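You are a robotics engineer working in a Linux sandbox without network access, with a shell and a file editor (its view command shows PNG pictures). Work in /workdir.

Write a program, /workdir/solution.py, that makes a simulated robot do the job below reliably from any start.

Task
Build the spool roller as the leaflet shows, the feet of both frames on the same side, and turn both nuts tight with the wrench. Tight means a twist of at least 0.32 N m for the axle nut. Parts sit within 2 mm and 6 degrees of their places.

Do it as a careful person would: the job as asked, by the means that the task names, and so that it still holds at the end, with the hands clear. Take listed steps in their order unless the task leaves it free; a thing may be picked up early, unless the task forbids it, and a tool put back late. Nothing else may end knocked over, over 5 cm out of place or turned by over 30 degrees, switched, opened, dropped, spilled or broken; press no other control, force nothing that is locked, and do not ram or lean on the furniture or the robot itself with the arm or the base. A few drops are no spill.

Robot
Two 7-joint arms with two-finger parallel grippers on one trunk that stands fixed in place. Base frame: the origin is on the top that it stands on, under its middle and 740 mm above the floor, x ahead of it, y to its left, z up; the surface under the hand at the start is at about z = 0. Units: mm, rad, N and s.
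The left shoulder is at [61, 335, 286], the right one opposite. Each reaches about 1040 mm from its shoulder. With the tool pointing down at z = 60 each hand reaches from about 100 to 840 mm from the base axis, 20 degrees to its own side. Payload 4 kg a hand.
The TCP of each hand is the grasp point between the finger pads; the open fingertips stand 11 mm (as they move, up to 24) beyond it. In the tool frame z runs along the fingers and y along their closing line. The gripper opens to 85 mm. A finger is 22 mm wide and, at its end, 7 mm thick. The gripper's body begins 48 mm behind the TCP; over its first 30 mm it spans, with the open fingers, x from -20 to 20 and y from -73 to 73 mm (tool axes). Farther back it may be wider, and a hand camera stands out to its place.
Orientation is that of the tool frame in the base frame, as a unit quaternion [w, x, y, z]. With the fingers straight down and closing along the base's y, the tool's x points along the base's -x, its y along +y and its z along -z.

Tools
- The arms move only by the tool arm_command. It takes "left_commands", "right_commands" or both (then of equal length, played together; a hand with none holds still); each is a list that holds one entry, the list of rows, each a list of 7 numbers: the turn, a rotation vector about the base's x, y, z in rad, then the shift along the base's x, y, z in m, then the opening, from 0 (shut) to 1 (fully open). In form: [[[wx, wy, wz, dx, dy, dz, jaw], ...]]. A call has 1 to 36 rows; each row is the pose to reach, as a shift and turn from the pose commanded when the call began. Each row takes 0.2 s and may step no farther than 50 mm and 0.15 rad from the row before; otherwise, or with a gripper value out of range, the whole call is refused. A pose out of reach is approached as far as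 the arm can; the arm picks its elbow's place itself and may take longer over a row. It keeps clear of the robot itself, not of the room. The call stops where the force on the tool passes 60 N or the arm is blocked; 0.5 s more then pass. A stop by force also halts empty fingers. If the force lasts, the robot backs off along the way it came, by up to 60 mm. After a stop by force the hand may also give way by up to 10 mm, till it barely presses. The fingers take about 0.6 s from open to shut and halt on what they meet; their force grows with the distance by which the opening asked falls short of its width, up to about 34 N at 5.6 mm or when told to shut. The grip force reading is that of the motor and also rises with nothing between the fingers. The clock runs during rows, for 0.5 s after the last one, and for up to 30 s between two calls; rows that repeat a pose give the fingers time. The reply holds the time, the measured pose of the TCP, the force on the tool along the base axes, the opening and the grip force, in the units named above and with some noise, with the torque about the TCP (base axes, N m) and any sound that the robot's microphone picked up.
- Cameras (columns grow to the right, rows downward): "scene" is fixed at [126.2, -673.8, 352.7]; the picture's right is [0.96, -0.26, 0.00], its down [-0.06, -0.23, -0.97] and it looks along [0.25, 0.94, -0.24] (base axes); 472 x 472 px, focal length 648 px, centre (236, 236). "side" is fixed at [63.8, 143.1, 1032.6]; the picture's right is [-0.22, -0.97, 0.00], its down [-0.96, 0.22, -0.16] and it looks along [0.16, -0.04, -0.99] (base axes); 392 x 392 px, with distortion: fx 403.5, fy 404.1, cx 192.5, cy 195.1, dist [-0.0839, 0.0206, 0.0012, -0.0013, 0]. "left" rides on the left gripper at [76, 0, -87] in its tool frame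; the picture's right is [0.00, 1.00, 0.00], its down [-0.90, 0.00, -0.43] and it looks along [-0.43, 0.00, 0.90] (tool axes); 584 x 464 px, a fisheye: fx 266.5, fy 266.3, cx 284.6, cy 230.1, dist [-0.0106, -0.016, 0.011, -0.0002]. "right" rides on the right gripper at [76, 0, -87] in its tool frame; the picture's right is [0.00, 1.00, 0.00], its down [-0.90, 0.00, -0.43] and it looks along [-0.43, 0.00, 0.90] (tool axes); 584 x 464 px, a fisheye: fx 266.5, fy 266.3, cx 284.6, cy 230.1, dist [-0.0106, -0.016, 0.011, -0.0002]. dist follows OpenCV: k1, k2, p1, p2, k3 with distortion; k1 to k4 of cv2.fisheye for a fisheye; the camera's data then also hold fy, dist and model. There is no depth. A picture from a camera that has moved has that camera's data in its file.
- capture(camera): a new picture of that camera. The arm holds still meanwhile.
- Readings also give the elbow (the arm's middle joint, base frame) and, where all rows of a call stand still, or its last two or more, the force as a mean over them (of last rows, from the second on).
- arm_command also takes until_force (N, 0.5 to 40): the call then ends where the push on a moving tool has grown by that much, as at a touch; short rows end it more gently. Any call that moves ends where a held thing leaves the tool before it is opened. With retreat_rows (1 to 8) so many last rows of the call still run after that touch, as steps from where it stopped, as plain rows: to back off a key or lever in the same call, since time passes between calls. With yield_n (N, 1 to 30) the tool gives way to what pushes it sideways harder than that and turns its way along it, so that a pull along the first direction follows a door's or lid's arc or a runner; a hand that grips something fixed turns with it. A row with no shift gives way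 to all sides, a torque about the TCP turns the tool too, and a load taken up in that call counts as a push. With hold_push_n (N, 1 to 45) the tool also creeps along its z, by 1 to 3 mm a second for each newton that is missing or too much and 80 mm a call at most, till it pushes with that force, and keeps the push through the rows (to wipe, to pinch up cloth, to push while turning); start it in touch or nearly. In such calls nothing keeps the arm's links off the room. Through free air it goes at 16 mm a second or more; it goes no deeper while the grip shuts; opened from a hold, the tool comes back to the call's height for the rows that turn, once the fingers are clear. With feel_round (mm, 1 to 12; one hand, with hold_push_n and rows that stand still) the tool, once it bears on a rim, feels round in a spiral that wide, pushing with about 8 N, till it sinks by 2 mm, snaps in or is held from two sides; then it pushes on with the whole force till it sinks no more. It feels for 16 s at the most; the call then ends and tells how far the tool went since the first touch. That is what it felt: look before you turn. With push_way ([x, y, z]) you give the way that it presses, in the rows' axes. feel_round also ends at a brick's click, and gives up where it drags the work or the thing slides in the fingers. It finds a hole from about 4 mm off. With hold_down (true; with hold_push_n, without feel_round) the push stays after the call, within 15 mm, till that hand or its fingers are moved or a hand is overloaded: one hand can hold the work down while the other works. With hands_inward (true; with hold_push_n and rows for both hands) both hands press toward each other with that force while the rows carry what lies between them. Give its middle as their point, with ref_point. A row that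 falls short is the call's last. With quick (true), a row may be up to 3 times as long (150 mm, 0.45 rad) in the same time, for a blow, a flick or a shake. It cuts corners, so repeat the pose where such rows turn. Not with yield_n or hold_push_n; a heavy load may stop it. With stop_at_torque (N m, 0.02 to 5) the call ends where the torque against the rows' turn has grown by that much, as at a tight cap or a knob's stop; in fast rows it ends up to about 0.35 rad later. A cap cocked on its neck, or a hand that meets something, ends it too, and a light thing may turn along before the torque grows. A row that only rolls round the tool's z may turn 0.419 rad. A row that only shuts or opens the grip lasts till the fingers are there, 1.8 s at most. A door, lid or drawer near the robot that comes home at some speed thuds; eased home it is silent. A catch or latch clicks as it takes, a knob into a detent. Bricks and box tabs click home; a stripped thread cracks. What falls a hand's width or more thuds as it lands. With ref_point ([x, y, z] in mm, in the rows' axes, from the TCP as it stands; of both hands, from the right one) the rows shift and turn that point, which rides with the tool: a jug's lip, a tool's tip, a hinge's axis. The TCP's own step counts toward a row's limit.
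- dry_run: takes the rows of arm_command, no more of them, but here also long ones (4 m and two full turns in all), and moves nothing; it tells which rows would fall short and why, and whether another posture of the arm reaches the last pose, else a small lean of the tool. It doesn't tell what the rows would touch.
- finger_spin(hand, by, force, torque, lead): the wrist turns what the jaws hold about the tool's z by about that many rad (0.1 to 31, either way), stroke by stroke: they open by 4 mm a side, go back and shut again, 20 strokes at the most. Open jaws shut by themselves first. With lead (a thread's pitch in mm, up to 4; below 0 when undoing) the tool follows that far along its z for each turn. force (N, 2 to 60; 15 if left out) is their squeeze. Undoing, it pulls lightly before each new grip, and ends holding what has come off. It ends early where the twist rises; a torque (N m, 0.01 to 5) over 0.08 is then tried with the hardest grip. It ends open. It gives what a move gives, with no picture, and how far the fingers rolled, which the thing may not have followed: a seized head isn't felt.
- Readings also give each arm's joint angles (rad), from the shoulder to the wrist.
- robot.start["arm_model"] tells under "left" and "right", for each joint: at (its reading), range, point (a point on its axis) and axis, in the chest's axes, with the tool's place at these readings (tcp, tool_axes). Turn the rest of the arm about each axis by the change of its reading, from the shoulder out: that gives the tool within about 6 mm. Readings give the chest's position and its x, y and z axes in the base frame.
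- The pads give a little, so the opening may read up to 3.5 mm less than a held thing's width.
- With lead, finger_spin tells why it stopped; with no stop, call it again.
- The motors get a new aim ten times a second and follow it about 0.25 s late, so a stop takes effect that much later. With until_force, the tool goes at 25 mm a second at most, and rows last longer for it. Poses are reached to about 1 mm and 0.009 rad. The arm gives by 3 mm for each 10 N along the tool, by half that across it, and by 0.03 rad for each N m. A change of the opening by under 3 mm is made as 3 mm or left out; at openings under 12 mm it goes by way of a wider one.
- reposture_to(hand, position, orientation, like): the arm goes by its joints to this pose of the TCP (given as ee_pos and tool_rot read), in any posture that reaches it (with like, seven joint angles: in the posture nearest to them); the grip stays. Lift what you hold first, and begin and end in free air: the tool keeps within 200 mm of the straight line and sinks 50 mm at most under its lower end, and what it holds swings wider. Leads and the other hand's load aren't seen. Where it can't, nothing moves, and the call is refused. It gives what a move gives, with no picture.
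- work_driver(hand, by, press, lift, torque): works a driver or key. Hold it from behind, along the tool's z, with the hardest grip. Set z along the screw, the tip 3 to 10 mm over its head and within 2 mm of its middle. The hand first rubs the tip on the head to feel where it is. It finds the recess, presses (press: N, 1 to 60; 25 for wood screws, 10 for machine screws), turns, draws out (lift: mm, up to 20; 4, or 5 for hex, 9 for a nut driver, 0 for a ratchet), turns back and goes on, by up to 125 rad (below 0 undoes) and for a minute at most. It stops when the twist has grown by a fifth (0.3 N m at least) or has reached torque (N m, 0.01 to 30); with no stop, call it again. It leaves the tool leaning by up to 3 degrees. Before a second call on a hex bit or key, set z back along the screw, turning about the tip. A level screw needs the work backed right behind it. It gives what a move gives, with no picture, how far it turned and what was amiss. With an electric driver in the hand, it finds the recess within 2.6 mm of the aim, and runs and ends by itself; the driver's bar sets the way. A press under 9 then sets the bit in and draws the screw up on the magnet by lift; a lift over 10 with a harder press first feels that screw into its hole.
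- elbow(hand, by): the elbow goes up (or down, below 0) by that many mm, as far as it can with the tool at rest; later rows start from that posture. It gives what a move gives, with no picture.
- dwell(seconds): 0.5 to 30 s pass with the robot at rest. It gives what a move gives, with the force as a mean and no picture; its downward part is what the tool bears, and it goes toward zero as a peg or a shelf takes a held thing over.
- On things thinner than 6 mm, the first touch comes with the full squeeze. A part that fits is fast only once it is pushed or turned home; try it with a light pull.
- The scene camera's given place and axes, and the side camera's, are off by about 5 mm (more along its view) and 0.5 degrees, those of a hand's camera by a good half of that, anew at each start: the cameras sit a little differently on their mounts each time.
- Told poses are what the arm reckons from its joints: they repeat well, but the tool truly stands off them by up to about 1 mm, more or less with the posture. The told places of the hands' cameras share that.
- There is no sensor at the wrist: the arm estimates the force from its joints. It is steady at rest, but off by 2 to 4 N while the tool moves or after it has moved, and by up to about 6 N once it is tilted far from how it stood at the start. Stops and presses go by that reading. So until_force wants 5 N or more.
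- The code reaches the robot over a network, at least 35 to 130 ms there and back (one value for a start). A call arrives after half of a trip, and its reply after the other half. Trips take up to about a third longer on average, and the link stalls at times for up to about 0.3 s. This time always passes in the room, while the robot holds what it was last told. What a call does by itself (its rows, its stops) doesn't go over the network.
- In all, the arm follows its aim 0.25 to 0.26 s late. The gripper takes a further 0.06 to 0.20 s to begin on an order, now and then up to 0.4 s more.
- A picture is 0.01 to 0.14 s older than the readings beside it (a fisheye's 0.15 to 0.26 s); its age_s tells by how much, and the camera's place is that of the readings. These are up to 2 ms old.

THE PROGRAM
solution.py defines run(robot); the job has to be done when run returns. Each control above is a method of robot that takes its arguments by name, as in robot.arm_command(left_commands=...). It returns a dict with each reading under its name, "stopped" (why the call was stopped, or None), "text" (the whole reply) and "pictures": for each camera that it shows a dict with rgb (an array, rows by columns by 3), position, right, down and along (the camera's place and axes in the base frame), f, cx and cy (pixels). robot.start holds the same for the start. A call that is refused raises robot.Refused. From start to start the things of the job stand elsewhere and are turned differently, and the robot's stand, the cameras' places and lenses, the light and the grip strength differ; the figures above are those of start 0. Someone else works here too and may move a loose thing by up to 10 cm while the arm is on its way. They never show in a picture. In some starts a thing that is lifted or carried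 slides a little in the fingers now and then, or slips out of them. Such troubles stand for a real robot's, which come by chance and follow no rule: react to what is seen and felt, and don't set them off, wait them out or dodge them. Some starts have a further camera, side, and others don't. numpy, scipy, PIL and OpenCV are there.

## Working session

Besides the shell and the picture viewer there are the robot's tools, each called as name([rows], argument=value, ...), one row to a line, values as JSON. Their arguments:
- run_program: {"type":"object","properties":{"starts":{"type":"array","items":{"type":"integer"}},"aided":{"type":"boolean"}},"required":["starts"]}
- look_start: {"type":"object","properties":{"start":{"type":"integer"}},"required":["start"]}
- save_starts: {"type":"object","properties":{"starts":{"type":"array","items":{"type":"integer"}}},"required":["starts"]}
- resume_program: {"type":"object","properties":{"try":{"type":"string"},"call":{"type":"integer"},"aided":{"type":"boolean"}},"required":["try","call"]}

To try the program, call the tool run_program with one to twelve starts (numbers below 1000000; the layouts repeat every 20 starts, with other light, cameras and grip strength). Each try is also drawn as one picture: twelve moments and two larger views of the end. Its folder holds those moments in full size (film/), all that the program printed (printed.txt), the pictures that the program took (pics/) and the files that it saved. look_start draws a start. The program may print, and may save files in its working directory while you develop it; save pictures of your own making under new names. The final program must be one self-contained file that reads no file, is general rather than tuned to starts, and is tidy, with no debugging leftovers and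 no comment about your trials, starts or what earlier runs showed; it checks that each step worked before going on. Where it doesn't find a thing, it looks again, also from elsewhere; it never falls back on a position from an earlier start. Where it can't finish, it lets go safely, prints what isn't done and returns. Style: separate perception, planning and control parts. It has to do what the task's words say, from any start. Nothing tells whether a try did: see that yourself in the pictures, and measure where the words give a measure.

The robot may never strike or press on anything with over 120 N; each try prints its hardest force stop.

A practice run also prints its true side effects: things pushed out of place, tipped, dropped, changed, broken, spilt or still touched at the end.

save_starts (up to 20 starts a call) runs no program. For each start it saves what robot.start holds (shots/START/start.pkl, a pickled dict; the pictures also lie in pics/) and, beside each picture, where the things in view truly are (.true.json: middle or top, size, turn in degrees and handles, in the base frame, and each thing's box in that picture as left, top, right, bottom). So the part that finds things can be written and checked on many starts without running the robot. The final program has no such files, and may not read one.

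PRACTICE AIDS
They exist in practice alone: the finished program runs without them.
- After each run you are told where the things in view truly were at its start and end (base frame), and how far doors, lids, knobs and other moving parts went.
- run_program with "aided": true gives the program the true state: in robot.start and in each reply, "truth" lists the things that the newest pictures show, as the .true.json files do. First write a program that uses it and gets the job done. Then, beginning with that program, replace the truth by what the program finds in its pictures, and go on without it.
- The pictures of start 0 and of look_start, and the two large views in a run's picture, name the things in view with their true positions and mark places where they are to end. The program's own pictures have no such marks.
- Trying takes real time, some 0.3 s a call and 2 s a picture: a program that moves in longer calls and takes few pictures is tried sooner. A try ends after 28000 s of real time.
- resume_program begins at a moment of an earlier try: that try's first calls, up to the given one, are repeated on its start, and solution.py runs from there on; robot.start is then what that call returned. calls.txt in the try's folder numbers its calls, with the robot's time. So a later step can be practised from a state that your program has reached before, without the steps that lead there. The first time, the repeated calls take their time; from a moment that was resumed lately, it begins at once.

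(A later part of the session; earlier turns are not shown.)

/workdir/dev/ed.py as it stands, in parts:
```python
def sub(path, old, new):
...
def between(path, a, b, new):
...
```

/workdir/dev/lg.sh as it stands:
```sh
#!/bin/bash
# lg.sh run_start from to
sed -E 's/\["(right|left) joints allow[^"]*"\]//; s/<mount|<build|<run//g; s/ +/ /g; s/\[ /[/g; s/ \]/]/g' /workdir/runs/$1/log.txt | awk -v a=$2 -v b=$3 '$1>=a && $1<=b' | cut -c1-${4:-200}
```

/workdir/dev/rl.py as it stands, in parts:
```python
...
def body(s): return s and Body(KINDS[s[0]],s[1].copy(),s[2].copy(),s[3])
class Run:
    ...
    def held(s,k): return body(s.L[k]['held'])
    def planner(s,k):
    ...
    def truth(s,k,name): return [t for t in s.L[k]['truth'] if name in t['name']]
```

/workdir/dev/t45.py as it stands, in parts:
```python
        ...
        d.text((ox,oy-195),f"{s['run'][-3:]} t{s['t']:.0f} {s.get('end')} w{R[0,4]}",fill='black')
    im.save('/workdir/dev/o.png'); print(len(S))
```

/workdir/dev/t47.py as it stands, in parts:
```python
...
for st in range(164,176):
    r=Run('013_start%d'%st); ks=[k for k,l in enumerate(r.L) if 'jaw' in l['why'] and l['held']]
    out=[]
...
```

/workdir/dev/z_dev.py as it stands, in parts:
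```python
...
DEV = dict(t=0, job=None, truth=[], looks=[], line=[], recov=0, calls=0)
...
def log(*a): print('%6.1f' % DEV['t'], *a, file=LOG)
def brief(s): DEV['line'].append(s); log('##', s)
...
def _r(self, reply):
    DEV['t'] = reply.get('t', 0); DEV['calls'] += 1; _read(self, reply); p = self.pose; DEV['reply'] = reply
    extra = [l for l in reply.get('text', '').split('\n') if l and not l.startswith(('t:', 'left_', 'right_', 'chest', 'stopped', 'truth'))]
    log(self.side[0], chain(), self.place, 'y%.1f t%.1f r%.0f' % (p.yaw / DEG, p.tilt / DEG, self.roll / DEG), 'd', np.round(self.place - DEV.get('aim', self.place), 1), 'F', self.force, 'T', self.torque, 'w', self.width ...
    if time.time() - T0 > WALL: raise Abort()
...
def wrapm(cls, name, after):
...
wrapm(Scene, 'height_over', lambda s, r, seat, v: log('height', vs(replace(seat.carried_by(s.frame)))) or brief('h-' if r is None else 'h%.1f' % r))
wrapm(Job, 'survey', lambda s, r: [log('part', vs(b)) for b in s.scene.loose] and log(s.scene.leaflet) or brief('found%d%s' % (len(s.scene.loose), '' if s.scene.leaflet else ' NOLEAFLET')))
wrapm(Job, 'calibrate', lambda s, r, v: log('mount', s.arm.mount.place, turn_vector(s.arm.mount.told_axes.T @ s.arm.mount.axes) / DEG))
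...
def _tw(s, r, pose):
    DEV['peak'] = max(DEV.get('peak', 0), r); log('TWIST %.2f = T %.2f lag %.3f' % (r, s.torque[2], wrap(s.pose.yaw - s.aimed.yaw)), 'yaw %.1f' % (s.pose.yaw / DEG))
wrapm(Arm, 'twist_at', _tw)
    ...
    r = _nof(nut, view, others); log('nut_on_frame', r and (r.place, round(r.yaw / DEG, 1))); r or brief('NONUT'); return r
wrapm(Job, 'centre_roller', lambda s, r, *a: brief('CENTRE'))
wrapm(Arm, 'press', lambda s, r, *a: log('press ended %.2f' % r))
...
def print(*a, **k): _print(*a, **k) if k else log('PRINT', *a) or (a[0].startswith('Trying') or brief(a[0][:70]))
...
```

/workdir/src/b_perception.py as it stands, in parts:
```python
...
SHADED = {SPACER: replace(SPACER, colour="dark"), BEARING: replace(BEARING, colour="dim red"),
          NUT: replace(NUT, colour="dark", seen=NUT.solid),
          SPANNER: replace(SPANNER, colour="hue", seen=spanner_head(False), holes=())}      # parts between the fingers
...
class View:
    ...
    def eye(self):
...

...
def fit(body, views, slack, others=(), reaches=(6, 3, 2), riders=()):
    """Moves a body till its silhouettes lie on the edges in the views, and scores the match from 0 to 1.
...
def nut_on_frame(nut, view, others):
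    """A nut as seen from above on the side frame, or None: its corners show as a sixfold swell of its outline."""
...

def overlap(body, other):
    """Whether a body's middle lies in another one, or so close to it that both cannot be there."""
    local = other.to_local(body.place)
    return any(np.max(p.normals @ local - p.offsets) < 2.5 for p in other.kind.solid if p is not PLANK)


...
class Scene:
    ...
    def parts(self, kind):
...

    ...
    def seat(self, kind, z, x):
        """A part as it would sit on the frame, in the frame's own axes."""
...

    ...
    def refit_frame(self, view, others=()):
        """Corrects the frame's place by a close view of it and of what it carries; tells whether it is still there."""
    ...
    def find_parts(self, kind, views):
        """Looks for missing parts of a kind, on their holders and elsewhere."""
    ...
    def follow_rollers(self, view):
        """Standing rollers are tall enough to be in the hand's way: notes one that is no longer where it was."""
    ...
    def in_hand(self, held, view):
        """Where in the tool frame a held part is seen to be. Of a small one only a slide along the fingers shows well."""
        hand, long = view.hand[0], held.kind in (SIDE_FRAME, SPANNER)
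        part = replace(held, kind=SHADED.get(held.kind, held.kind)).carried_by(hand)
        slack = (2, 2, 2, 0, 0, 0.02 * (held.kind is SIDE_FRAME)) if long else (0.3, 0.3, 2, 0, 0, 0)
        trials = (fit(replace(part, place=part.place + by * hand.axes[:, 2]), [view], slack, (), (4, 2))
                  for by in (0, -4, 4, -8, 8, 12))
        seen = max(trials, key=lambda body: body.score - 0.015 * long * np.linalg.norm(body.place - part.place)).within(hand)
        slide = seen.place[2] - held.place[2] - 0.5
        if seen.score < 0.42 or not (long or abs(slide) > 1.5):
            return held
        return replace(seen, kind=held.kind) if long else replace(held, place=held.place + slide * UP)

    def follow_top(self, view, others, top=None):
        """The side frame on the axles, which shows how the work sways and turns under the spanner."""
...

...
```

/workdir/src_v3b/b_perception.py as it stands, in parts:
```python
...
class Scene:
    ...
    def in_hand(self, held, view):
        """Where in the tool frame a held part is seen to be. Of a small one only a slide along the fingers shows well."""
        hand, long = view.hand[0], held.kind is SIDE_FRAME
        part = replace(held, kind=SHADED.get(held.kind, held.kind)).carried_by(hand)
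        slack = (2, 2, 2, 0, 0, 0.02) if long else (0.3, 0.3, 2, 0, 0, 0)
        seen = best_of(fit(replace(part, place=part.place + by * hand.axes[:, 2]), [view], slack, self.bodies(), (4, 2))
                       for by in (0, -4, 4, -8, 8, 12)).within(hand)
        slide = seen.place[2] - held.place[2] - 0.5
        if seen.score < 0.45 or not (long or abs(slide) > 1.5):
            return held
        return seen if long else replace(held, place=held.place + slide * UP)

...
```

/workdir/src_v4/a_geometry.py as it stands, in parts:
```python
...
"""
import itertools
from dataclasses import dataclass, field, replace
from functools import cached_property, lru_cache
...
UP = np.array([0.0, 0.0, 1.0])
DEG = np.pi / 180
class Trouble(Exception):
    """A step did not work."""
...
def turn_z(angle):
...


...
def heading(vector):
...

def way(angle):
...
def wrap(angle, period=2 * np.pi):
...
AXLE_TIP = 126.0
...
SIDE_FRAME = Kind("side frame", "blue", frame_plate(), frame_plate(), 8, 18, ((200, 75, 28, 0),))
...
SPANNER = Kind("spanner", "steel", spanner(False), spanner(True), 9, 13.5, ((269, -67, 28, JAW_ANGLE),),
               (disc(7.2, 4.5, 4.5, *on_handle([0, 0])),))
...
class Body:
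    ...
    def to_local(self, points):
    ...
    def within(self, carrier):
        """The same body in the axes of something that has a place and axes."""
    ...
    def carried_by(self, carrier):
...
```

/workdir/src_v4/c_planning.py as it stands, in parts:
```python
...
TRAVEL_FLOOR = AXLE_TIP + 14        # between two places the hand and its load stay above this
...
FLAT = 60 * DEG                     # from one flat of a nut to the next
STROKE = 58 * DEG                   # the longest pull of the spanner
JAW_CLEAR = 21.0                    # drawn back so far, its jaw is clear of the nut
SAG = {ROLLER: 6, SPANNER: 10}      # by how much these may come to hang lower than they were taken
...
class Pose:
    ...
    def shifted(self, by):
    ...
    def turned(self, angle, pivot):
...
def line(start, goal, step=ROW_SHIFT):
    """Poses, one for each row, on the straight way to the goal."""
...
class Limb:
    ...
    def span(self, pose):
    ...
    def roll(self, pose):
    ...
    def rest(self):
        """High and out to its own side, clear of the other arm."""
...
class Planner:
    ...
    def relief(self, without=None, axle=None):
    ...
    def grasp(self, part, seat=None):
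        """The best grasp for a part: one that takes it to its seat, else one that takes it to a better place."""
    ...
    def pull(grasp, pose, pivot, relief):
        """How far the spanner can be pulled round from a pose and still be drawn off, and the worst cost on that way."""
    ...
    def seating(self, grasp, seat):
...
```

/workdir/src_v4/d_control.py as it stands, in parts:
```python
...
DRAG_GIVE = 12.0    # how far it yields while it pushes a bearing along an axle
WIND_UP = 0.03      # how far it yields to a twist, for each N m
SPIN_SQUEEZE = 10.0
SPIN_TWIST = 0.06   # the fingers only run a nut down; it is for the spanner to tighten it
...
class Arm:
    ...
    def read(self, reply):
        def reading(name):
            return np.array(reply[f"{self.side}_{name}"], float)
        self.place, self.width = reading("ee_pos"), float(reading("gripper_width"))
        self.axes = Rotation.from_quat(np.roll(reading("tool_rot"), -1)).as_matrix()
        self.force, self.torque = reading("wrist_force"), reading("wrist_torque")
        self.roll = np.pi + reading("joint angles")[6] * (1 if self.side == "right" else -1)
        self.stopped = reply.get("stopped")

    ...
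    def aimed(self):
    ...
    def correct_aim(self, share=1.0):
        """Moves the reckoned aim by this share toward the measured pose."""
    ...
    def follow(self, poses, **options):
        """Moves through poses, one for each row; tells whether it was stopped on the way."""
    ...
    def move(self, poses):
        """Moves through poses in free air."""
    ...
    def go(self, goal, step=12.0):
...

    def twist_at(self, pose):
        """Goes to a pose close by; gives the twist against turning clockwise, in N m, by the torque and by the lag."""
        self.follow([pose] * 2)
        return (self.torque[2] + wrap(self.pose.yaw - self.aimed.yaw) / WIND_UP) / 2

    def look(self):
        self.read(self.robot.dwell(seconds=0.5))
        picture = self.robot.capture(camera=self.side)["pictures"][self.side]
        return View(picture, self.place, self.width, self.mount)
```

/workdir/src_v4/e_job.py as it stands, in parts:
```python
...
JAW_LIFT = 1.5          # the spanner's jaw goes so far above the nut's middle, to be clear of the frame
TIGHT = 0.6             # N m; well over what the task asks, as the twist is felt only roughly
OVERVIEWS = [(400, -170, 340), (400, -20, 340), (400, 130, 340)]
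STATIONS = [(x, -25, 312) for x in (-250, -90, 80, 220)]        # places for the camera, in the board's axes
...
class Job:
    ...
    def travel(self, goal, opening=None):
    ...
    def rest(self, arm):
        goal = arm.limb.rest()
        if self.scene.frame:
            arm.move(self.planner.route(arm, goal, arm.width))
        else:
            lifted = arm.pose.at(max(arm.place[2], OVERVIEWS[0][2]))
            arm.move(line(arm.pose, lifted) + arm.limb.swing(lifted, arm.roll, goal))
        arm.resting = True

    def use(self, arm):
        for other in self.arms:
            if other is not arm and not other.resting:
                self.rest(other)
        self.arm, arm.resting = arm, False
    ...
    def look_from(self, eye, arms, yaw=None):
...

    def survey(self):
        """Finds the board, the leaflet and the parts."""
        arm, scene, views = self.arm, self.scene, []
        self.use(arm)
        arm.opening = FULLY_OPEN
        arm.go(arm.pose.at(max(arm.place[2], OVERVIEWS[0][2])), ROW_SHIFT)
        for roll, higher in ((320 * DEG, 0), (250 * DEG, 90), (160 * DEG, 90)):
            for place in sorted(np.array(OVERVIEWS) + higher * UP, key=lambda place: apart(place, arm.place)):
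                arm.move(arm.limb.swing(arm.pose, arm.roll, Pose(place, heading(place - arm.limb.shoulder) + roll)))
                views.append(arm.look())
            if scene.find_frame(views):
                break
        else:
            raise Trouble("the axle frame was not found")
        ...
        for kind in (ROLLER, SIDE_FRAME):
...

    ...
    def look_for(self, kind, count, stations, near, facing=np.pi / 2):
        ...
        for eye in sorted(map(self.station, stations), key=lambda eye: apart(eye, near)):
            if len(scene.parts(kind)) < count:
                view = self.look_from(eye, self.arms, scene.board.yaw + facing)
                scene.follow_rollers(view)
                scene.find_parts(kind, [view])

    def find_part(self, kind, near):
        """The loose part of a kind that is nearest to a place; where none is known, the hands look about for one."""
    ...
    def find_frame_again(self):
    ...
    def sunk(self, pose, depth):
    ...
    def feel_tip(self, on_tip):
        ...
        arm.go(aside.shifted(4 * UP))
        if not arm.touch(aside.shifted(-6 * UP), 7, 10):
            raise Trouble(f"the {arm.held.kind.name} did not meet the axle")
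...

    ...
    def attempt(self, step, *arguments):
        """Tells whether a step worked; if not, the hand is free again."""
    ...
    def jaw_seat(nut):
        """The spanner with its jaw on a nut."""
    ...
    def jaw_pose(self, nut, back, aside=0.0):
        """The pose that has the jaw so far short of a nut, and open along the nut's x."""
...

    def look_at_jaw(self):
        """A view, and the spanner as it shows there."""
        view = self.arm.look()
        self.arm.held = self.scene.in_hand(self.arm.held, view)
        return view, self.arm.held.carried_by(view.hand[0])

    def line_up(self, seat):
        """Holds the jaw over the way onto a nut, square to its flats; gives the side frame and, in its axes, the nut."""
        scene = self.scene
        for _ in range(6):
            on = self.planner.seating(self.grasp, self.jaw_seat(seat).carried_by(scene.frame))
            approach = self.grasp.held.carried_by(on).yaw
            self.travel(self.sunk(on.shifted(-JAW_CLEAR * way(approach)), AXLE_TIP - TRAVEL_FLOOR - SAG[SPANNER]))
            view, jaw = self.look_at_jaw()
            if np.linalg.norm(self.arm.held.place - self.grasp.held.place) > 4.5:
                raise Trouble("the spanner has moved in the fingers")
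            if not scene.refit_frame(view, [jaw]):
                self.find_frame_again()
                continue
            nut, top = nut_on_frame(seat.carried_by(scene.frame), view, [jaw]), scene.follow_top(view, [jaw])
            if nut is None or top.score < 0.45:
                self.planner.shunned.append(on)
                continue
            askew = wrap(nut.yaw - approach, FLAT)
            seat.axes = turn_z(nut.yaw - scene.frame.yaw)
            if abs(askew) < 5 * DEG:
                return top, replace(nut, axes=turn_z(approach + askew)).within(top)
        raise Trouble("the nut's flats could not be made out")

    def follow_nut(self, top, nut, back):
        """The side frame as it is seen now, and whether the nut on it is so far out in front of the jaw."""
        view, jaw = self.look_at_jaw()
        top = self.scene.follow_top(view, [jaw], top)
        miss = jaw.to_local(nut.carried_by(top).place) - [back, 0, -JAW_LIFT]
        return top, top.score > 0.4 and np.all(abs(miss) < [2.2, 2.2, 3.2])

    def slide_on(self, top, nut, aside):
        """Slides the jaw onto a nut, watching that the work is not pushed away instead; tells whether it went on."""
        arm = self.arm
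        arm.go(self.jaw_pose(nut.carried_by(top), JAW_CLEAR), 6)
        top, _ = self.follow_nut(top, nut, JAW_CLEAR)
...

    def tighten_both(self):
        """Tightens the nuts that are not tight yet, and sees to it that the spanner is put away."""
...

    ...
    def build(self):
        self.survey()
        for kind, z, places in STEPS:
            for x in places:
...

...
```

```bash
cd /workdir && cat dev/ed.py && cat > /tmp/p1.py <<'E'
import sys; sys.path.insert(0,'/workdir/dev')
from ed import *
sub('d','''WIND_UP = 0.03      # how far it yields to a twist, for each N m
''','')
sub('d','''        self.roll = np.pi + reading("joint angles")[6] * (1 if self.side == "right" else -1)
''','''        self.joints, self.inward = reading("joint angles"), 1 if self.side == "right" else -1
        self.roll = np.pi + self.inward * self.joints[6]
''')
between('d','    def twist_at(self, pose):','    def look(self):','''    def twist_at(self, pose):
        """Goes to a pose close by; gives the twist that is felt against turning clockwise, in N m."""
        self.follow([pose] * 2)
        return self.torque[2]

    @property
    def swivel(self):
        """How far the first joint is turned from where the arm points; turned far, it soon reaches its end."""
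        return self.joints[0] - self.inward * heading(self.limb.span(self.pose))

    def square_shoulder(self):
        """Takes the usual posture, with the tool where it is."""
        like = self.joints * [1, 0, 0, 1, 0, 1, 1] - self.swivel * np.eye(7)[0]
        orientation = np.roll(Rotation.from_matrix(self.axes).as_quat(), 1)
        self.read(self.robot.reposture_to(hand=self.side, position=self.place.tolist(),
                                          orientation=orientation.tolist(), like=like.tolist()))
        self.correct_aim()

''')
sub('e','''        arm.resting = True

''','''        arm.resting = True
        if abs(arm.swivel) > MOST_SWIVEL:
            with contextlib.suppress(arm.robot.Refused):
                arm.square_shoulder()

''')
sub('e','''        arm, scene, views = self.arm, self.scene, []
        self.use(arm)
''','''        arm, scene, views = self.arm, self.scene, []
        self.use(arm)
        if abs(arm.swivel) > MOST_SWIVEL:
            self.rest(arm)
            self.use(arm)
''')
sub('e','''TIGHT = 0.6             # N m; well over what the task asks, as the twist is felt only roughly
''','''JAW_ON = 0.8            # and stops so far short of having the nut at its bottom
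TIGHT = 0.88            # the felt load at which a nut has stopped turning, about twice the twist that the task asks
PRY = 0.3               # a twist also pries the fingers open: so much is added to that load for each mm
MOST_SWIVEL = 1.2
''')
between('e','    def look_at_jaw(self):','    def tighten_both(self):','''    def look_at_jaw(self):
        """A view, the spanner as it shows there, and whether it does."""
        arm = self.arm
        view = arm.look()
        seen = spanner_in_hand(self.grasp.held, view)
        arm.held = seen or arm.held
        return view, arm.held.carried_by(view.hand[0]), seen is not None

    def line_up(self, seat):
        """Holds the jaw over the way onto a nut, square to its flats; gives the side frame and, in its axes, the nut."""
        scene = self.scene
        for _ in range(8):
            on = self.planner.seating(self.grasp, self.jaw_seat(seat).carried_by(scene.frame))
            approach = self.grasp.held.carried_by(on).yaw
            self.travel(self.sunk(on.shifted(-JAW_CLEAR * way(approach)), AXLE_TIP - TRAVEL_FLOOR - SAG[SPANNER]))
            view, jaw, shown = self.look_at_jaw()
            if not shown or np.linalg.norm(self.arm.held.place - self.grasp.held.place) > 4.5:
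                self.planner.shunned += [on] * (not shown)
                raise Trouble("the spanner has moved in the fingers")
            if not scene.refit_frame(view, [jaw]):
                self.find_frame_again()
                continue
            nut, top = nut_on_frame(seat.carried_by(scene.frame), view, [jaw]), scene.follow_top(view, [jaw])
            if nut is None or top.score < 0.45:
                self.planner.shunned.append(on)
                continue
            askew = wrap(nut.yaw - approach, FLAT)
            seat.axes = turn_z(nut.yaw - scene.frame.yaw)
            if abs(askew) < 5 * DEG:
                return top, replace(nut, axes=turn_z(approach + askew)).within(top)
        raise Trouble("the nut's flats could not be made out")

    def follow_nut(self, top, nut, back):
        """The side frame as it is seen now, and whether the nut on it is so far out in front of the jaw."""
        view, jaw, shown = self.look_at_jaw()
        top = self.scene.follow_top(view, [jaw], top)
        miss = jaw.to_local(nut.carried_by(top).place) - [back, 0, -JAW_LIFT]
        return top, top.score > 0.4 and np.all(abs(miss) < [2.2, 2.2 if shown else 4.5, 3.2])

    def slide_on(self, top, nut, aside):
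        """Slides the jaw onto a nut, watching that the work is not pushed away instead; tells whether it went on."""
        arm = self.arm
        arm.go(self.jaw_pose(nut.carried_by(top), JAW_CLEAR), 6)
        top, _ = self.follow_nut(top, nut, JAW_CLEAR)
        stations = {back: self.jaw_pose(nut.carried_by(top), back, aside) for back in (17, 11, 6, JAW_ON)}
        arm.go(stations.pop(17))
        for back, pose in stations.items():
            arm.follow(line(arm.aimed, pose, 1.4), until_force=10)
            if not self.follow_nut(top, nut, back)[1]:
                self.planner.shunned.append(pose)
                return False
        return True

    def stroke(self, top, nut):
        """Pulls the spanner till the nut is tight or the stroke ends, and eases off; tells whether it is tight."""
        arm, start, pivot, step = self.arm, self.arm.aimed, nut.carried_by(top).place, 0.025
        room, _ = self.planner.pull(self.grasp, start, pivot, self.planner.relief(axle=pivot))
        unloaded = arm.twist_at(start) / 2 + PRY * arm.width        # the twist that is felt at rest is half chance
        seen, tight = top, False
        for count, angle in enumerate(np.arange(step, max(room, 0.3 * STROKE), step)):
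            load = arm.twist_at(start.turned(-angle, pivot)) + PRY * arm.width - unloaded
            if load > TIGHT or count % 4 == 3:
                seen, on_nut = self.follow_nut(seen, nut, JAW_ON)
                dragged = wrap(top.yaw - seen.yaw) > 4 * DEG        # the board takes no more twist than this
                tight = on_nut and load > TIGHT * (0.7 if dragged else 1)
                if load > TIGHT or dragged or not on_nut:
                    break
        arm.move([start.turned(0.05 + 0.07 * load - angle, pivot)])     # into the middle of the jaw's play
        return tight

    def draw_off(self, top, nut):
        """Draws the jaw off the nut. While a twist is left it clings and the work comes along: then it is eased anew."""
        arm, eased, pivot = self.arm, self.arm.aimed, nut.carried_by(top).place
        out = -way(arm.held.carried_by(eased).yaw)
        top, _ = self.follow_nut(top, nut, JAW_ON)
        farthest = max(pivot @ out, nut.carried_by(top).place @ out) + 2
        for further in np.array([0, 2, -2, 4, -4, 1]) * DEG:
            start = eased.turned(further, pivot)
            arm.move(line(arm.aimed, start, 2))
            for by in (3.5, 7.5, 12.5, JAW_CLEAR):
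                arm.move(line(arm.aimed, start.shifted(by * out), 2))
                top, _ = self.follow_nut(top, nut, JAW_ON + by)
                if nut.carried_by(top).place @ out > farthest:
                    break
            else:
                return
        arm.move(line(arm.aimed, eased.shifted(JAW_CLEAR * out), 2))

    def tighten(self, seat):
        """Turns a nut with the spanner's jaw, stroke by stroke, till it is tight."""
        for aside in (0, 0.5, -0.5) * 4:
            top, nut = self.line_up(seat)
            tight = self.slide_on(top, nut, aside) and self.stroke(top, nut)
            self.tight += [seat] * bool(tight)
            self.draw_off(top, nut)
            if tight:
                return
        raise Trouble("the nut did not get tight")

''')
sub('b','''def overlap(body, other):''','''def spanner_in_hand(held, view):
    """Where in the tool frame a held spanner's jaw is seen, or None. It sways aside under load, and may sag."""
    hand = view.hand[0]
    trials = (fit(replace(held, kind=SHADED[SPANNER], place=held.place + [0, aside, lower]).carried_by(hand),
                  [view], (2, 2, 2, 0, 0, 0), (), (5, 3, 2)).within(hand)
              for aside, lower in itertools.product((0, -3, 3, -6), (0, -4, 4, -8, 8)))
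    seen = max(trials, key=lambda body: body.score - 0.01 * np.linalg.norm(body.place - held.place))
    return replace(seen, kind=SPANNER) if seen.score > 0.36 else None


def overlap(body, other):''')
sub('b','''        hand, long = view.hand[0], held.kind in (SIDE_FRAME, SPANNER)''','''        hand, long = view.hand[0], held.kind is SIDE_FRAME''')
sub('b','''(2, 2, 2, 0, 0, 0.02 * (held.kind is SIDE_FRAME)) if long''','''(2, 2, 2, 0, 0, 0.02) if long''')
sub('b','''return replace(seen, kind=held.kind) if long else''','''return seen if long else''')
sub('a','import itertools\n','import contextlib\nimport itertools\n')
E
python3 /tmp/p1.py && head -20 src/a_geometry.py && cd dev && cat > t49.py <<'E'
from rl import *
import time
for st in range(164,176):
    r=Run('013_start%d'%st); ks=[k for k,l in enumerate(r.L) if 'jaw' in l['why'] and l['held']]
    if not ks: continue
    h0=r.held(ks[0]); out=[]; t=time.time()
    for k in ks[:32]:
        v=r.view(k); s=spanner_in_hand(h0,v)
        T=r.truth(k,'spanner')
        if s is None: out.append('--'); continue
        b=s.carried_by(v.hand[0]); d=s.place-h0.place
        out.append('%.0f[%.1f %.1f %.1f]'%(100*s.score,*d))
    print(st,'%.2fs'%((time.time()-t)/len(out)),' '.join(out))
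E
python3 t49.py
```

```text
def sub(path, old, new):
    path='/workdir/src/'+{'a':'a_geometry.py','b':'b_perception.py','c':'c_planning.py','d':'d_control.py','e':'e_job.py'}[path] if len(path)==1 else path
    s=open(path).read(); assert s.count(old)==1,(path,old,s.count(old)); open(path,'w').write(s.replace(old,new))
def between(path, a, b, new):
    path='/workdir/src/'+{'a':'a_geometry.py','b':'b_perception.py','c':'c_planning.py','d':'d_control.py','e':'e_job.py'}[path] if len(path)==1 else path
    s=open(path).read(); assert s.count(a)==1,(a,s.count(a)); i=s.index(a); j=s.index(b,i+1) if b else len(s); open(path,'w').write(s[:i]+new+s[j:])
"""Builds the spool roller from its kit and tightens both nuts with the spanner.

Lengths are in mm, angles in rad, forces in N; poses are in the robot's base frame.
The parts of this file: geometry and the kit, perception, planning, control, the job.
"""
import contextlib
import itertools
from dataclasses import dataclass, field, replace
from functools import cached_property, lru_cache

import cv2
import numpy as np
from scipy import ndimage
from scipy.spatial.transform import Rotation

# ======================================================================================
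# Geometry and the kit
# ======================================================================================

UP = np.array([0.0, 0.0, 1.0])
164 0.24s 72[0.3 0.2 1.4] 65[0.6 0.3 0.7] 69[0.4 0.3 0.9] 69[0.3 0.3 0.7] 69[0.4 0.4 0.8] 69[0.3 0.4 0.7] 67[0.3 -0.0 0.5] 62[0.3 -0.4 0.5] 60[0.2 -0.7 0.9] 60[0.2 -1.2 1.7] 65[0.3 -1.4 1.6] 64[-0.1 -4.3 1.6] 61[0.6 -0.2 -2.4] 66[0.4 0.3 0.3] 66[0.2 0.1 0.3] 64[0.4 0.2 0.0] 58[0.2 0.2 -0.6] 59[0.2 -0.2 -0.0]
167 0.24s 72[0.5 -0.3 1.0] 67[0.4 -0.2 1.1] 66[0.4 -0.2 1.3] 70[0.4 -0.2 1.0] 66[0.3 -0.3 1.4] 62[0.4 -0.3 1.3] 68[0.3 -0.7 1.4] 61[0.3 -1.0 1.2] 61[0.3 -1.5 1.5] 60[0.3 -1.6 1.5] 64[0.1 -2.7 2.3] 67[0.4 -0.6 1.7] 68[0.3 -0.6 1.5] 69[0.4 -0.5 1.3] 64[0.3 -0.5 2.0] 65[0.5 -0.4 1.1] 65[0.3 -0.3 0.8] 62[0.3 -0.3 0.6] 63[0.4 -0.7 0.8] 61[0.3 -1.2 0.4] 62[0.3 -1.8 0.6] 61[0.1 -3.5 0.6] 68[0.4 -0.8 1.7] 68[0.6 -0.7 1.2] 71[0.6 -0.6 0.9] 66[0.6 -0.5 0.8] 71[0.5 -0.5 1.2] 64[0.5 -0.4 1.1] 61[0.5 -1.4 0.1] 62[0.4 -2.6 -0.6]
168 0.24s 54[0.5 -0.2 0.3] 59[0.4 -0.3 1.2] 58[0.4 -0.2 0.6] 58[0.4 -0.2 0.6] 58[0.4 -0.1 0.1] 48[0.4 -0.0 -0.3] 50[0.3 -0.5 -0.3] 51[0.3 -1.0 -0.1] 50[0.2 -1.2 -0.1] 51[0.1 -1.5 0.3] 49[-0.1 -2.9 -0.5] 52[-0.3 -3.8 -0.2] 64[2.2 -0.2 1.4] 65[2.0 -0.2 2.1] 68[2.1 -0.2 2.0] 63[2.1 -0.2 1.3] 45[2.5 -0.1 -0.2] 45[2.2 0.0 -0.3] 50[2.1 0.0 -0.5] 44[2.5 -0.2 0.4] 48[2.1 0.1 -0.4] 53[2.2 0.1 -0.5] 62[3.9 -0.1 3.3] 65[3.8 -0.1 3.3] 65[3.8 -0.2 3.1] 58[4.0 0.1 2.3] 64[3.9 0.0 2.3] 67[3.9 -0.1 2.2] -- -- -- --
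169 0.24s 65[-0.1 -0.2 1.8] 55[0.0 -0.2 1.0] 55[-0.1 -0.2 1.2] 59[-0.1 -0.2 1.0] 65[-0.1 -0.2 1.0] 59[-0.1 -0.1 1.1] 61[-0.2 -0.1 1.2] 62[-0.2 -0.5 1.4] 56[-0.2 -0.8 1.8] 60[-0.2 -1.1 2.1] 59[-0.2 -1.5 1.9] 60[-0.1 -1.7 2.1] 61[-0.3 -2.6 2.3] 70[0.1 -0.5 1.8] 71[0.1 -0.4 1.8] 66[0.1 -0.3 2.2] 69[0.0 -0.2 2.7] 60[-0.1 -0.3 2.4] 60[-0.1 -0.3 2.2] 61[-0.1 -0.6 2.2] 58[-0.1 -0.9 1.6] 58[-0.2 -1.3 1.8] 56[-0.2 -1.9 1.7]
170 0.23s 66[0.7 0.1 0.9] 59[0.7 0.0 0.7] 62[0.7 -0.0 0.8] 60[0.6 0.1 0.9] 64[0.5 0.1 0.5] 58[0.5 0.2 0.9] 62[0.5 0.1 0.5] 59[0.5 -0.4 0.9] 64[0.5 -0.8 0.9] 66[0.6 -1.1 1.2] 69[0.5 -1.3 1.2] 65[0.5 -1.5 1.5] 65[0.3 -4.5 1.1] 62[1.0 -0.4 1.9] 69[-0.2 0.0 1.9]
171 0.22s 54[0.9 -0.3 1.0] 50[0.9 -0.3 1.3] 47[1.0 -0.5 0.3] 53[0.9 -0.3 1.8] 46[0.7 -0.3 0.6] 51[0.7 -0.3 1.4] 51[0.7 -0.8 1.2] 51[0.6 -1.7 1.2] 51[0.5 -2.0 1.9] 52[0.5 -2.2 2.6] 53[0.2 -5.5 2.4] 55[1.4 -0.8 -1.5] 50[0.3 -0.7 1.3] 51[0.4 -0.6 0.1]
172 0.23s 63[0.5 -0.1 1.3] 54[0.5 0.0 0.7] 51[0.5 -0.2 1.1] 56[0.5 -0.2 0.8] 59[0.4 -0.1 1.2] 56[0.3 -0.1 1.6] 58[0.3 -0.2 1.6] 59[0.4 -0.5 1.4] 57[0.5 -0.8 1.5] 56[0.3 -1.2 1.7] 58[0.3 -1.5 2.0] 59[0.3 -1.6 1.6] 51[-0.3 -6.7 2.0] 49[0.3 -0.6 14.5]
173 0.22s 74[0.7 -0.1 1.5] 61[0.9 -0.1 1.2] 62[0.9 -0.0 0.9] 65[0.8 0.0 0.4] 64[0.7 0.2 0.9] 67[0.7 0.2 0.7] 62[0.7 -0.2 0.7] 62[0.7 -0.7 0.8] 65[0.7 -1.2 0.8] 66[0.7 -1.4 0.9] 65[0.4 -2.8 1.0] 74[1.0 -0.1 0.5] 77[0.9 -0.1 0.8] 72[0.9 0.0 0.7] 73[0.8 0.1 1.3] 70[0.8 0.1 1.5] 68[0.8 -0.4 1.0] 68[0.8 -0.7 1.1] 66[0.7 -1.0 0.9] 65[0.7 -1.3 0.9] 61[0.4 -5.4 0.4] 76[1.2 -0.2 0.1] 70[1.1 -0.1 -0.1] 69[1.2 -0.0 -0.0] 69[1.2 0.1 -0.2] 64[1.2 0.2 -0.1] 66[1.2 0.2 0.1] 66[1.1 -0.6 -0.8] 65[1.1 -1.6 -1.6]
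174 0.21s 63[-0.3 0.1 1.4] 58[-0.3 0.0 0.7] 55[-0.4 0.1 1.0] 59[-0.4 0.1 0.4] 61[-0.5 0.1 1.0] 61[-0.4 0.1 0.7] 60[-0.5 -0.5 0.9] 58[-0.5 -1.0 1.5] 56[-0.7 -1.0 1.2] 61[-0.6 -1.4 1.3] 61[-0.6 -1.9 1.4] 58[-1.1 -5.7 1.1] 61[0.1 -0.4 0.7] 69[0.1 -0.4 1.0] 73[0.0 -0.4 1.3] 68[0.0 -0.3 1.1] 69[-0.1 -0.1 0.6] 61[-0.1 -0.2 0.9] 61[-0.2 -1.2 0.0] 59[-0.3 -2.8 0.0] 64[0.2 -0.3 -0.0] 69[0.1 -0.2 0.3] 67[0.1 -0.2 0.3] 69[0.1 -0.2 0.3] 59[0.1 -0.2 0.3] 55[0.0 -0.1 0.1] 55[-0.0 -0.5 0.4] 53[0.0 -1.0 -0.1] 56[-0.0 -1.3 -0.2] 55[-0.0 -1.4 -0.4] 50[-0.2 -5.3 -1.5] 69[0.1 -0.5 -0.2]
175 0.21s 69[0.6 -0.7 0.6] 56[0.8 -0.6 0.4] 56[0.8 -0.7 0.7] 59[0.6 -0.5 0.1] 53[0.5 -0.4 0.8] 59[0.4 -0.4 0.3] 60[0.5 -0.7 0.5] 62[0.4 -1.3 0.6] 63[0.4 -1.6 0.7] 63[0.3 -2.0 1.3] 62[0.2 -3.2 1.1] 53[-0.2 -7.3 1.2] 62[-1.4 -0.5 12.8]
```

```bash
cd /workdir && for s in 167 168 170 172; do t=$(grep -m1 "## \[the fingers missed" runs/013_start$s/log.txt | awk '{print $1}'); echo "== $s $t"; ./dev/lg.sh 013_start$s $(echo "$t-9" | bc) $t 250 | sed -E 's/W[0-9]+$//; s/<attempt//; s/\[, .head pan[^]]*\].\]//; s/T \[[^]]*\] //' | grep -v PRINT | cut -c1-230; done
```

```text
== 167 364.5
== 168 253.6
== 170 439.4
== 172 446.3bash: bc: command not found
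bash: bc: command not found
bash: bc: command not found
bash: bc: command not found
```

```bash
cd /workdir && grep -E "##" runs/013_start171/log.txt | awk '$1>540 && $1<900' | tr '\n' ' ' | sed -E 's/ +/ /g; s/## //g'; t=$(grep -m1 "## \[the nut did not" runs/013_start171/log.txt | awk '{print $1}'); echo; ./dev/lg.sh 013_start171 $(echo "$t-22" | bc) $t 250 | sed -E 's/W[0-9]+$//; s/<attempt//; s/\[, .head pan[^]]*\].\]//; s/T \[[^]]*\] //' | grep -v PRINT | cut -c1-230
```

```text
 546.3 h2.1 550.7 |rnut*/8 575.8 |rnut 618.4 n6.6 683.0 spin37 698.8 n3.8 769.7 spin23S 782.0 n0.5 786.8 |rnut*/16 812.3 |rnut 825.8 HAND3.2 829.1 [the nut did not meet the axle] 850.7 n- 854.9 |rnut 868.2 HAND3.5 871.5 [the nut did not meet the axle] 894.1 n- 898.2 |rnut bash: bc: command not found
```

```bash
cd /workdir && F='s/W[0-9]+$//; s/<attempt//; s/\[?,? ?.head pan[^]]*\].\]//; s/T \[[^]]*\] //'; for p in "167 356 365" "168 246 254" "170 431 440" "172 438 447" "171 811 830"; do set -- $p; echo "== $1"; ./dev/lg.sh 013_start$1 $2 $3 250 | sed -E "$F" | grep -v -E "PRINT|^ *[0-9.]+ look [0-9]" | cut -c1-215; done
```

```text
== 167
 357.6 l go<pick<take<fetch [314.4 244.7 121.9] y-165.9 t-30.2 r199 d [0.1 0.3 0.1] F [0.3 0.2 -1.2] w 41.6 
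 361.6 l touch<pick<take<fetch [314.4 244.1 45.5] y-165.9 t-30.2 r197 d [0.1 -0.3 0.2] F [0.1 -0.1 -0.3] w 41.6 
 363.3 l nudge<grip<pick<take [314.2 243.9 45.4] y-166.0 t-29.8 r198 d [-0.1 -0.5 0.1] F [0.1 0. -0.4] w 0.0 
 364.5 l nudge<grip<release<pick [314.2 243.9 45.3] y-166.0 t-29.8 r198 d [-0.1 -0.5 0.] F [0.1 0. -0.4] w 8.0 
 364.5 ## [the fingers missed the roller]
== 168
 246.5 r take<fetch [309.2 163.9 129.1] y-0.2 t0.1 r286 d [-0.3 0.7 -1.1] F [-0.7 0.6 1.2] w 48.8 
 246.5 look_again roller [309.66 163.52 48.13] up s0.80 truth-est [0.34 0.48 -0.13] tilt 0 moved 0.4
 246.5 ## |rroll
 246.5 grasp Pose(place=array([309.66, 163.52, 85.18]), yaw=np.float64(6.021385919380437), tilt=np.float64(0.0)) [0. 0. 37.05] 0.01731046108769583
 248.6 r go<pick<take<fetch [309.1 163.6 128.9] y-15.4 t-0.1 r273 d [-0.6 0.1 -0.2] F [-0.7 1.5 0.7] w 48.8 
 251.4 r touch<pick<take<fetch [309.5 163.2 84.1] y-15.3 t-0.1 r273 d [-0.2 -0.3 -1.1] F [0.1 0.6 1.1] w 48.8 
 252.6 r nudge<grip<pick<take [309.6 163.3 84.3] y-15.3 t-0.1 r273 d [-0.1 -0.2 -0.9] F [0.1 0.6 1.] w 0.0 
 253.6 r nudge<grip<release<pick [309.5 163.3 84.2] y-15.3 t-0.1 r273 d [-0.2 -0.2 -1.] F [0.1 0.5 1.] w 8.0 
 253.6 ## [the fingers missed the roller]
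== 170
 432.7 r go<pick<take<fetch [178.3 176.3 120.3] y-180.0 t-0.2 r101 d [-0.1 -0.4 0.1] F [0. 0.8 2.5] w 22.5 
 437.4 r touch<pick<take<fetch [178.6 176.9 26.7] y-180.0 t-0.2 r101 d [0.2 0.2 0.2] F [0.4 -0.2 3.6] w 22.5 
 438.4 r nudge<grip<pick<take [178.5 177. 26.7] y-180.0 t0.3 r101 d [0.1 0.3 0.2] F [0.5 -0.3 2.1] w 0.0 
 439.4 r nudge<grip<release<pick [178.5 177. 26.7] y-180.0 t0.3 r101 d [0.1 0.3 0.2] F [0.4 -0.2 2.2] w 8.0 
 439.4 ## [the fingers missed the spacer]
== 172
 439.8 r go<pick<take<fetch [201.5 242. 120.4] y-120.1 t0.1 r157 d [0.4 0.5 0.2] F [-0.9 -1.1 0.4] w 22.9 
 444.0 r touch<pick<take<fetch [200.8 241.4 39.9] y-120.0 t-0.1 r157 d [-0.3 -0.1 -0.7] F [-0.7 -1. 1.7] w 22.9 
 445.2 r nudge<grip<pick<take [200.8 241.4 40.1] y-120.0 t-0.1 r157 d [-0.3 -0.1 -0.5] F [-0.6 -1. 1.8] w 0.0 
 446.3 r nudge<grip<release<pick [200.8 241.4 40.] y-120.0 t-0.1 r157 d [-0.3 -0.1 -0.6] F [-0.6 -0.9 1.8] w 7.9 
 446.3 ## [the fingers missed the spacer]
== 171
 811.2 r travel<take<fetch [395.2 5.3 120.2] y-90.2 t-0.1 r211 d [0.2 0.3 -0.2] F [0.7 -1.3 -0.5] w 22.0 
 812.3 r take<fetch [395.4 5.2 120.4] y-90.2 t0.0 r211 d [0.4 0.2 0.] F [0.6 -1.2 -0.4] w 22.0 
 812.3 look_again nut [395.74 4.98 17.25] up s0.58 truth-est [0.26 0.02 -0.25] tilt 0 moved 0.7
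 812.3 ## |rnut
 812.3 grasp Pose(place=array([395.74, 4.98, 39.69]), yaw=np.float64(4.720931342552334), tilt=np.float64(0.0)) [0. 0. 22.44] 0.29154841975974355
 813.9 r go<pick<take<fetch [396. 4.3 120.3] y-89.4 t0.0 r212 d [0.3 -0.7 -0.1] F [-0.6 -0.5 -0.4] w 22.0 
 818.1 r touch<pick<take<fetch [396. 5.2 39.8] y-89.4 t0.0 r208 d [0.3 0.2 0.1] F [0.8 0.4 1.9] w 22.0 
 819.3 r nudge<grip<pick<take [395.9 5.2 39.8] y-89.4 t0.0 r208 d [0.2 0.2 0.1] F [0.9 0.5 1.8] w 13.1 
 820.6 r go<rise<pick<take [395.7 5.2 56.1] y-89.4 t0.0 r209 d [-0. 0.2 0.3] F [-0.2 -0.1 -1.4] w 13.1 
 824.7 r travel<hover<thread_on [589.2 -45.2 165.7] y-15.3 t-0.0 r298 d [-0.1 -0.2 -0.1] F [-0.7 0. 1.] w 13.1 
 825.8 r hover<thread_on [589.1 -45.2 165.6] y-14.8 t-0.0 r299 d [-0.2 -0.2 -0.2] F [-0.7 0. 0.9] w 13.1 
 825.8 refit True axle frame [540.06 -45.41 17.7] up s0.79 truth-est [0.82 0.41 0.3] tilt 0 yaw 0.79
 825.8 in_hand [-0.22 0. 22.55] -> [-0.22 0. 25.78] yaw0.2 nut [589.34 -45.27 139.82] up s0.58 truth-est [0.66 0.27 3.18] tilt 0
 825.8 ## HAND3.2
 827.1 r go<feel_tip<thread_on [591.2 -40. 159.] y-14.8 t-0.0 r298 d [0.2 0.3 -0.] F [-0.3 -0.8 -0.7] w 13.1 
 829.1 r touch<feel_tip<thread_on [591.4 -40.2 152.] y-14.8 t-0.1 r298 d [0.4 0.1 3.] F [0.3 -0.2 4.2] w 13.1 
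 829.1 ## [the nut did not meet the axle]
```

```bash
cd /workdir && cat > /tmp/p2.py <<'E'
import sys; sys.path.insert(0,'/workdir/dev')
from ed import *
sub('e','aside.shifted(-6 * UP), 7, 10','aside.shifted(-8.5 * UP), 7, 13')
sub('e','''            if len(scene.parts(kind)) < count:
                view = self.look_from(eye, self.arms, scene.board.yaw + facing)
                scene.follow_rollers(view)
                scene.find_parts(kind, [view])
''','''            if len(scene.parts(kind)) < count:
                with contextlib.suppress(NoRoom):       # a far station may be out of reach
                    view = self.look_from(eye, self.arms, scene.board.yaw + facing)
                    scene.follow_rollers(view)
                    scene.find_parts(kind, [view])
''')
sub('e','''    def survey(self):
        """Finds the board, the leaflet and the parts."""
        arm, scene, views = self.arm, self.scene, []
''','''    def survey(self, arm):
        """Finds the board, the leaflet and the parts."""
        scene, views = self.scene, []
''')
sub('e','''        self.survey()
''','''        if not any(self.attempt(self.survey, arm) for arm in self.arms * 2):
            raise Trouble("the kit could not be surveyed")
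''')
sub('/workdir/dev/z_dev.py',"wrapm(Job, 'survey', lambda s, r:","wrapm(Job, 'survey', lambda s, r, a:")
sub('/workdir/dev/z_dev.py',"log('TWIST %.2f = T %.2f lag %.3f' % (r, s.torque[2], wrap(s.pose.yaw - s.aimed.yaw)), 'yaw %.1f' % (s.pose.yaw / DEG))","log('TWIST %.2f = T %.2f lag %.3f' % (r, s.torque[2], wrap(s.pose.yaw - s.aimed.yaw)), 'yaw %.1f' % (s.pose.yaw / DEG))")
sub('/workdir/dev/z_dev.py',"wrapm(Job, 'centre_roller'","""_sih = spanner_in_hand
def spanner_in_hand(h, v):
    r = _sih(h, v); log('spanner_in_hand', h.place, '->', r and (r.place - h.place, round(r.score, 2))); r or brief('NOJAW'); return r
_do = Job.draw_off
def _d(s, *a):
    n = len(DEV['looks']); _do(s, *a); n = len(DEV['looks']) - n; log('DRAWN', n); n > 5 and brief('CLING%d' % n)
Job.draw_off = _d
wrapm(Arm, 'square_shoulder', lambda s, r: brief('SQUARE%.1f' % s.swivel))
wrapm(Job, 'rest', lambda s, r, a: log('rested', a.side, a.joints, 'swivel %.2f' % a.swivel))
wrapm(Job, 'centre_roller'""")
sub('/workdir/dev/z_dev.py',"'w', self.width,","'w', self.width, 'q %.1f %.1f %.1f' % tuple(self.joints[:3]),")
sub('/workdir/dev/z_dev.py',"'stopped', 'truth'))]","'stopped', 'truth', 'head pan')) and 'joints allow' not in l]")
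E
python3 /tmp/p2.py; grep -n "def \|^class " dev/mock.py | head -60; grep -n "twist\|torque" dev/mock.py | cut -c1-260
```

```text
7:def layout(s,rng):
34:class Mock:
36:    def __init__(s,n,seed=0,chaos=0):
43:    def pose(s,h): d=s.H[h]; return Pose(d['p'],heading(d['R'][:,1])-np.pi/2,np.arctan2(d['R'][2,0],-d['R'][2,2]))
44:    def reply(s,stopped=None):
50:    def warn(s,m):
53:    def axle(s,p):
56:    def stack(s,i,b):
58:    def rest_z(s,b):
69:    def drop(s,b,far=0):
80:    def arm_command(s,until_force=None,stop_at_torque=None,ref_point=None,**k):
140:    def finger_spin(s,hand,by,force=15,lead=0,torque=None):
146:    def dwell(s,seconds): s.t+=seconds+.1; s.calls+=1; return s.reply()
147:    def shot(s,h,draw=True):
152:        def add(b,pr,col,bias=0):
171:    def capture(s,camera): s.pics+=1; s.last=s.shot(camera); return {'pictures':{camera:s.last}}
177:        def pick(self,part,g): log.append(f'{g.arm.side[0]}:{part.kind.name[:4]}{"" if g.direct else "*"}'+(f'/{g.pose.tilt/DEG:.0f}' if g.pose.tilt else '')); os.environ.get('V') and print('   pick',part.kind.name,part.place.round(1),part.axes[:,2].round(2),'true',min(m.sc.parts(part.kind),key=lambda o:apart(o.place,part.place)).place.round(1),'held',g.held.place.round(1),g.held.axes[:,2].round(2),'tilt %.0f w %.1f reach %.1f cost %.1f'%(g.pose.tilt/DEG,g.width,finger_reach(g.width),g.cost),g.stands,g.arm.side); _pick(self,part,g)
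181:            def g_(self,part,seat=None):
184:            def h_(self,seat,view): h=_h(self,seat,view); log.append('h-' if h is None else 'h%.1f'%h); return h
185:            def i_(self,held,view):
48:            r.update({h+'_ee_pos':d['p']+s.rng.normal(0,.1,3),h+'_tool_rot':np.roll(Rotation.from_matrix(d['R']).as_quat(),1).round(3),h+'_gripper_width':d['w'],h+'_wrist_force':[0,0,0],h+'_wrist_torque':[0,0,d['tq']],h+'_joint angles':[0]*6+[j],h+'_finger_
80:    def arm_command(s,until_force=None,stop_at_torque=None,ref_point=None,**k):
108:                    if s.turned[i]>38: s.turned[i]=38; stop='torque'
140:    def finger_spin(s,hand,by,force=15,lead=0,torque=None):
```

```bash
cd /workdir && sed -n '43,49p;96,116p;172,215p' dev/mock.py | cut -c1-330
```

```text
    def pose(s,h): d=s.H[h]; return Pose(d['p'],heading(d['R'][:,1])-np.pi/2,np.arctan2(d['R'][2,0],-d['R'][2,2]))
    def reply(s,stopped=None):
        r={'stopped':stopped,'t':round(s.t,1),'text':''}
        for h,d in s.H.items():
            j=(d['limb'].roll(s.pose(h))-np.pi)*(1 if h=='right' else -1)
            r.update({h+'_ee_pos':d['p']+s.rng.normal(0,.1,3),h+'_tool_rot':np.roll(Rotation.from_matrix(d['R']).as_quat(),1).round(3),h+'_gripper_width':d['w'],h+'_wrist_force':[0,0,0],h+'_wrist_torque':[0,0,d['tq']],h+'_joint angles':[0]*6+[j],h+'_finger_force':0})
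        return r
                    l=(o.place-P.place)@P.axes
                    if o.kind is SPANNER: l=min(((on_spanner(o,q)-P.place)@P.axes for q in range(40,120,4)),key=lambda l:abs(l[0]))
                    ok=abs(l[1])<8 and abs(l[0])<11 and c[:,2].min()<finger_reach(20)-2 and c[:,2].max()>0 and not(o.kind not in (NUT,) and any(o in v for v in s.on.values()))
                    if ok:
                        ww={SPANNER:13.2,SIDE_FRAME:18}.get(o.kind,32 if o.kind is ROLLER and not o.upright and np.ptp(c[:,1])<45 else np.ptp(c[:,1]))
                        if w<ww: b=d['held']=(o,o.within(P)); b[1].place[1]=b[1].place[1]-l[1] if o.kind is SPANNER else np.round(l[1]/5)*5*(o.kind is SIDE_FRAME); d['w']=ww; break
            if not b: d['w']=w
            stop=None
            if b:
                o=b[0]; n=b[1].carried_by(P); o.place,o.axes=n.place,n.axes; i=s.axle(o.place)
                if o.kind is NUT and i is not None and o.place[2]<128.5:
                    s.turned[i]=s.turned.get(i,0)-dw[2]
                    if s.turned[i]>38: s.turned[i]=38; stop='torque'
                if o.kind is SPANNER and i is not None and o.place[2]<123:
                    nut=s.on[i][-1]; s.wr=getattr(s,'wr',{}); s.wr[i]=s.wr.get(i,0)-dw[2]; d['tq']=2*max(s.wr[i]-.5-.7*i,0)*1.3; s.tight[i]=round(max(s.tight.get(i,0),d['tq']/2),2); nut.axes=turn_z(dw[2])@nut.axes
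                    if abs(wrap(nut.yaw-o.yaw,FLAT))>5*DEG: s.warn('jaw askew %.1f'%(wrap(nut.yaw-o.yaw,FLAT)/DEG))
                else: d['tq']=0
                z=s.rest_z(o)
                if o.place[2]<z-.01 and d['p'][2]<zb-.01:
                    if until_force: d['p'][2]+=z-o.place[2]; o.place[2]=z; stop='force'
                    elif o.place[2]<z-7: s.warn(f'unguarded {o.kind.name}')
if __name__=='__main__':
    chaos=float(os.environ.get('CHAOS',0))
    for n in [int(a) for a in sys.argv[1:]]:
        m=Mock(n%20,n,chaos); find_leaflet=lambda v,b:replace(m.sc.leaflet,half_width=255); t0=time.time(); print('== layout',n,flush=True)
        _pick=Job.pick; log=[]
        def pick(self,part,g): log.append(f'{g.arm.side[0]}:{part.kind.name[:4]}{"" if g.direct else "*"}'+(f'/{g.pose.tilt/DEG:.0f}' if g.pose.tilt else '')); os.environ.get('V') and print('   pick',part.kind.name,part.place.round(1),part.axes[:,2].round(2),'true',min(m.sc.parts(part.kind),key=lambda o:apart(o.place,part.place)
        Job.pick=pick
        if 'hooked' not in S:
            hooked=1; _g=Planner.grasp; _h=Scene.height_over; _i=Scene.in_hand
            def g_(self,part,seat=None):
                try: return _g(self,part,seat)
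                except Trouble: print('   fail',part.kind.name,part.place,part.axes[:,2],min(m.sc.parts(part.kind),key=lambda o:apart(o.place,part.place)).place); raise
            def h_(self,seat,view): h=_h(self,seat,view); log.append('h-' if h is None else 'h%.1f'%h); return h
            def i_(self,held,view):
                r=held; t=[d['held'][1] for d in m.H.values() if d['held']][0]; e=np.linalg.norm((held.place-t.place)[:2]); e>.8 and len(log)<150 and log.append('i%.1f'%e); return r
            Planner.grasp=g_; Scene.height_over=h_; Scene.in_hand=i_
        try: run(m)
        except SystemExit: pass
        except Exception: traceback.print_exc()
        Job.pick=_pick
        if hasattr(m,'last'): cv2.imwrite('/workdir/pics/mock.png',m.last['rgb'][...,::-1])
        print('  ',' '.join(log)); print('   t %.0f calls %d pics %d cpu %.0f'%(m.t,m.calls,m.pics,time.time()-t0),[[round(b.place[2]) for b in v] for v in m.on.values()],m.tight,flush=True)
```

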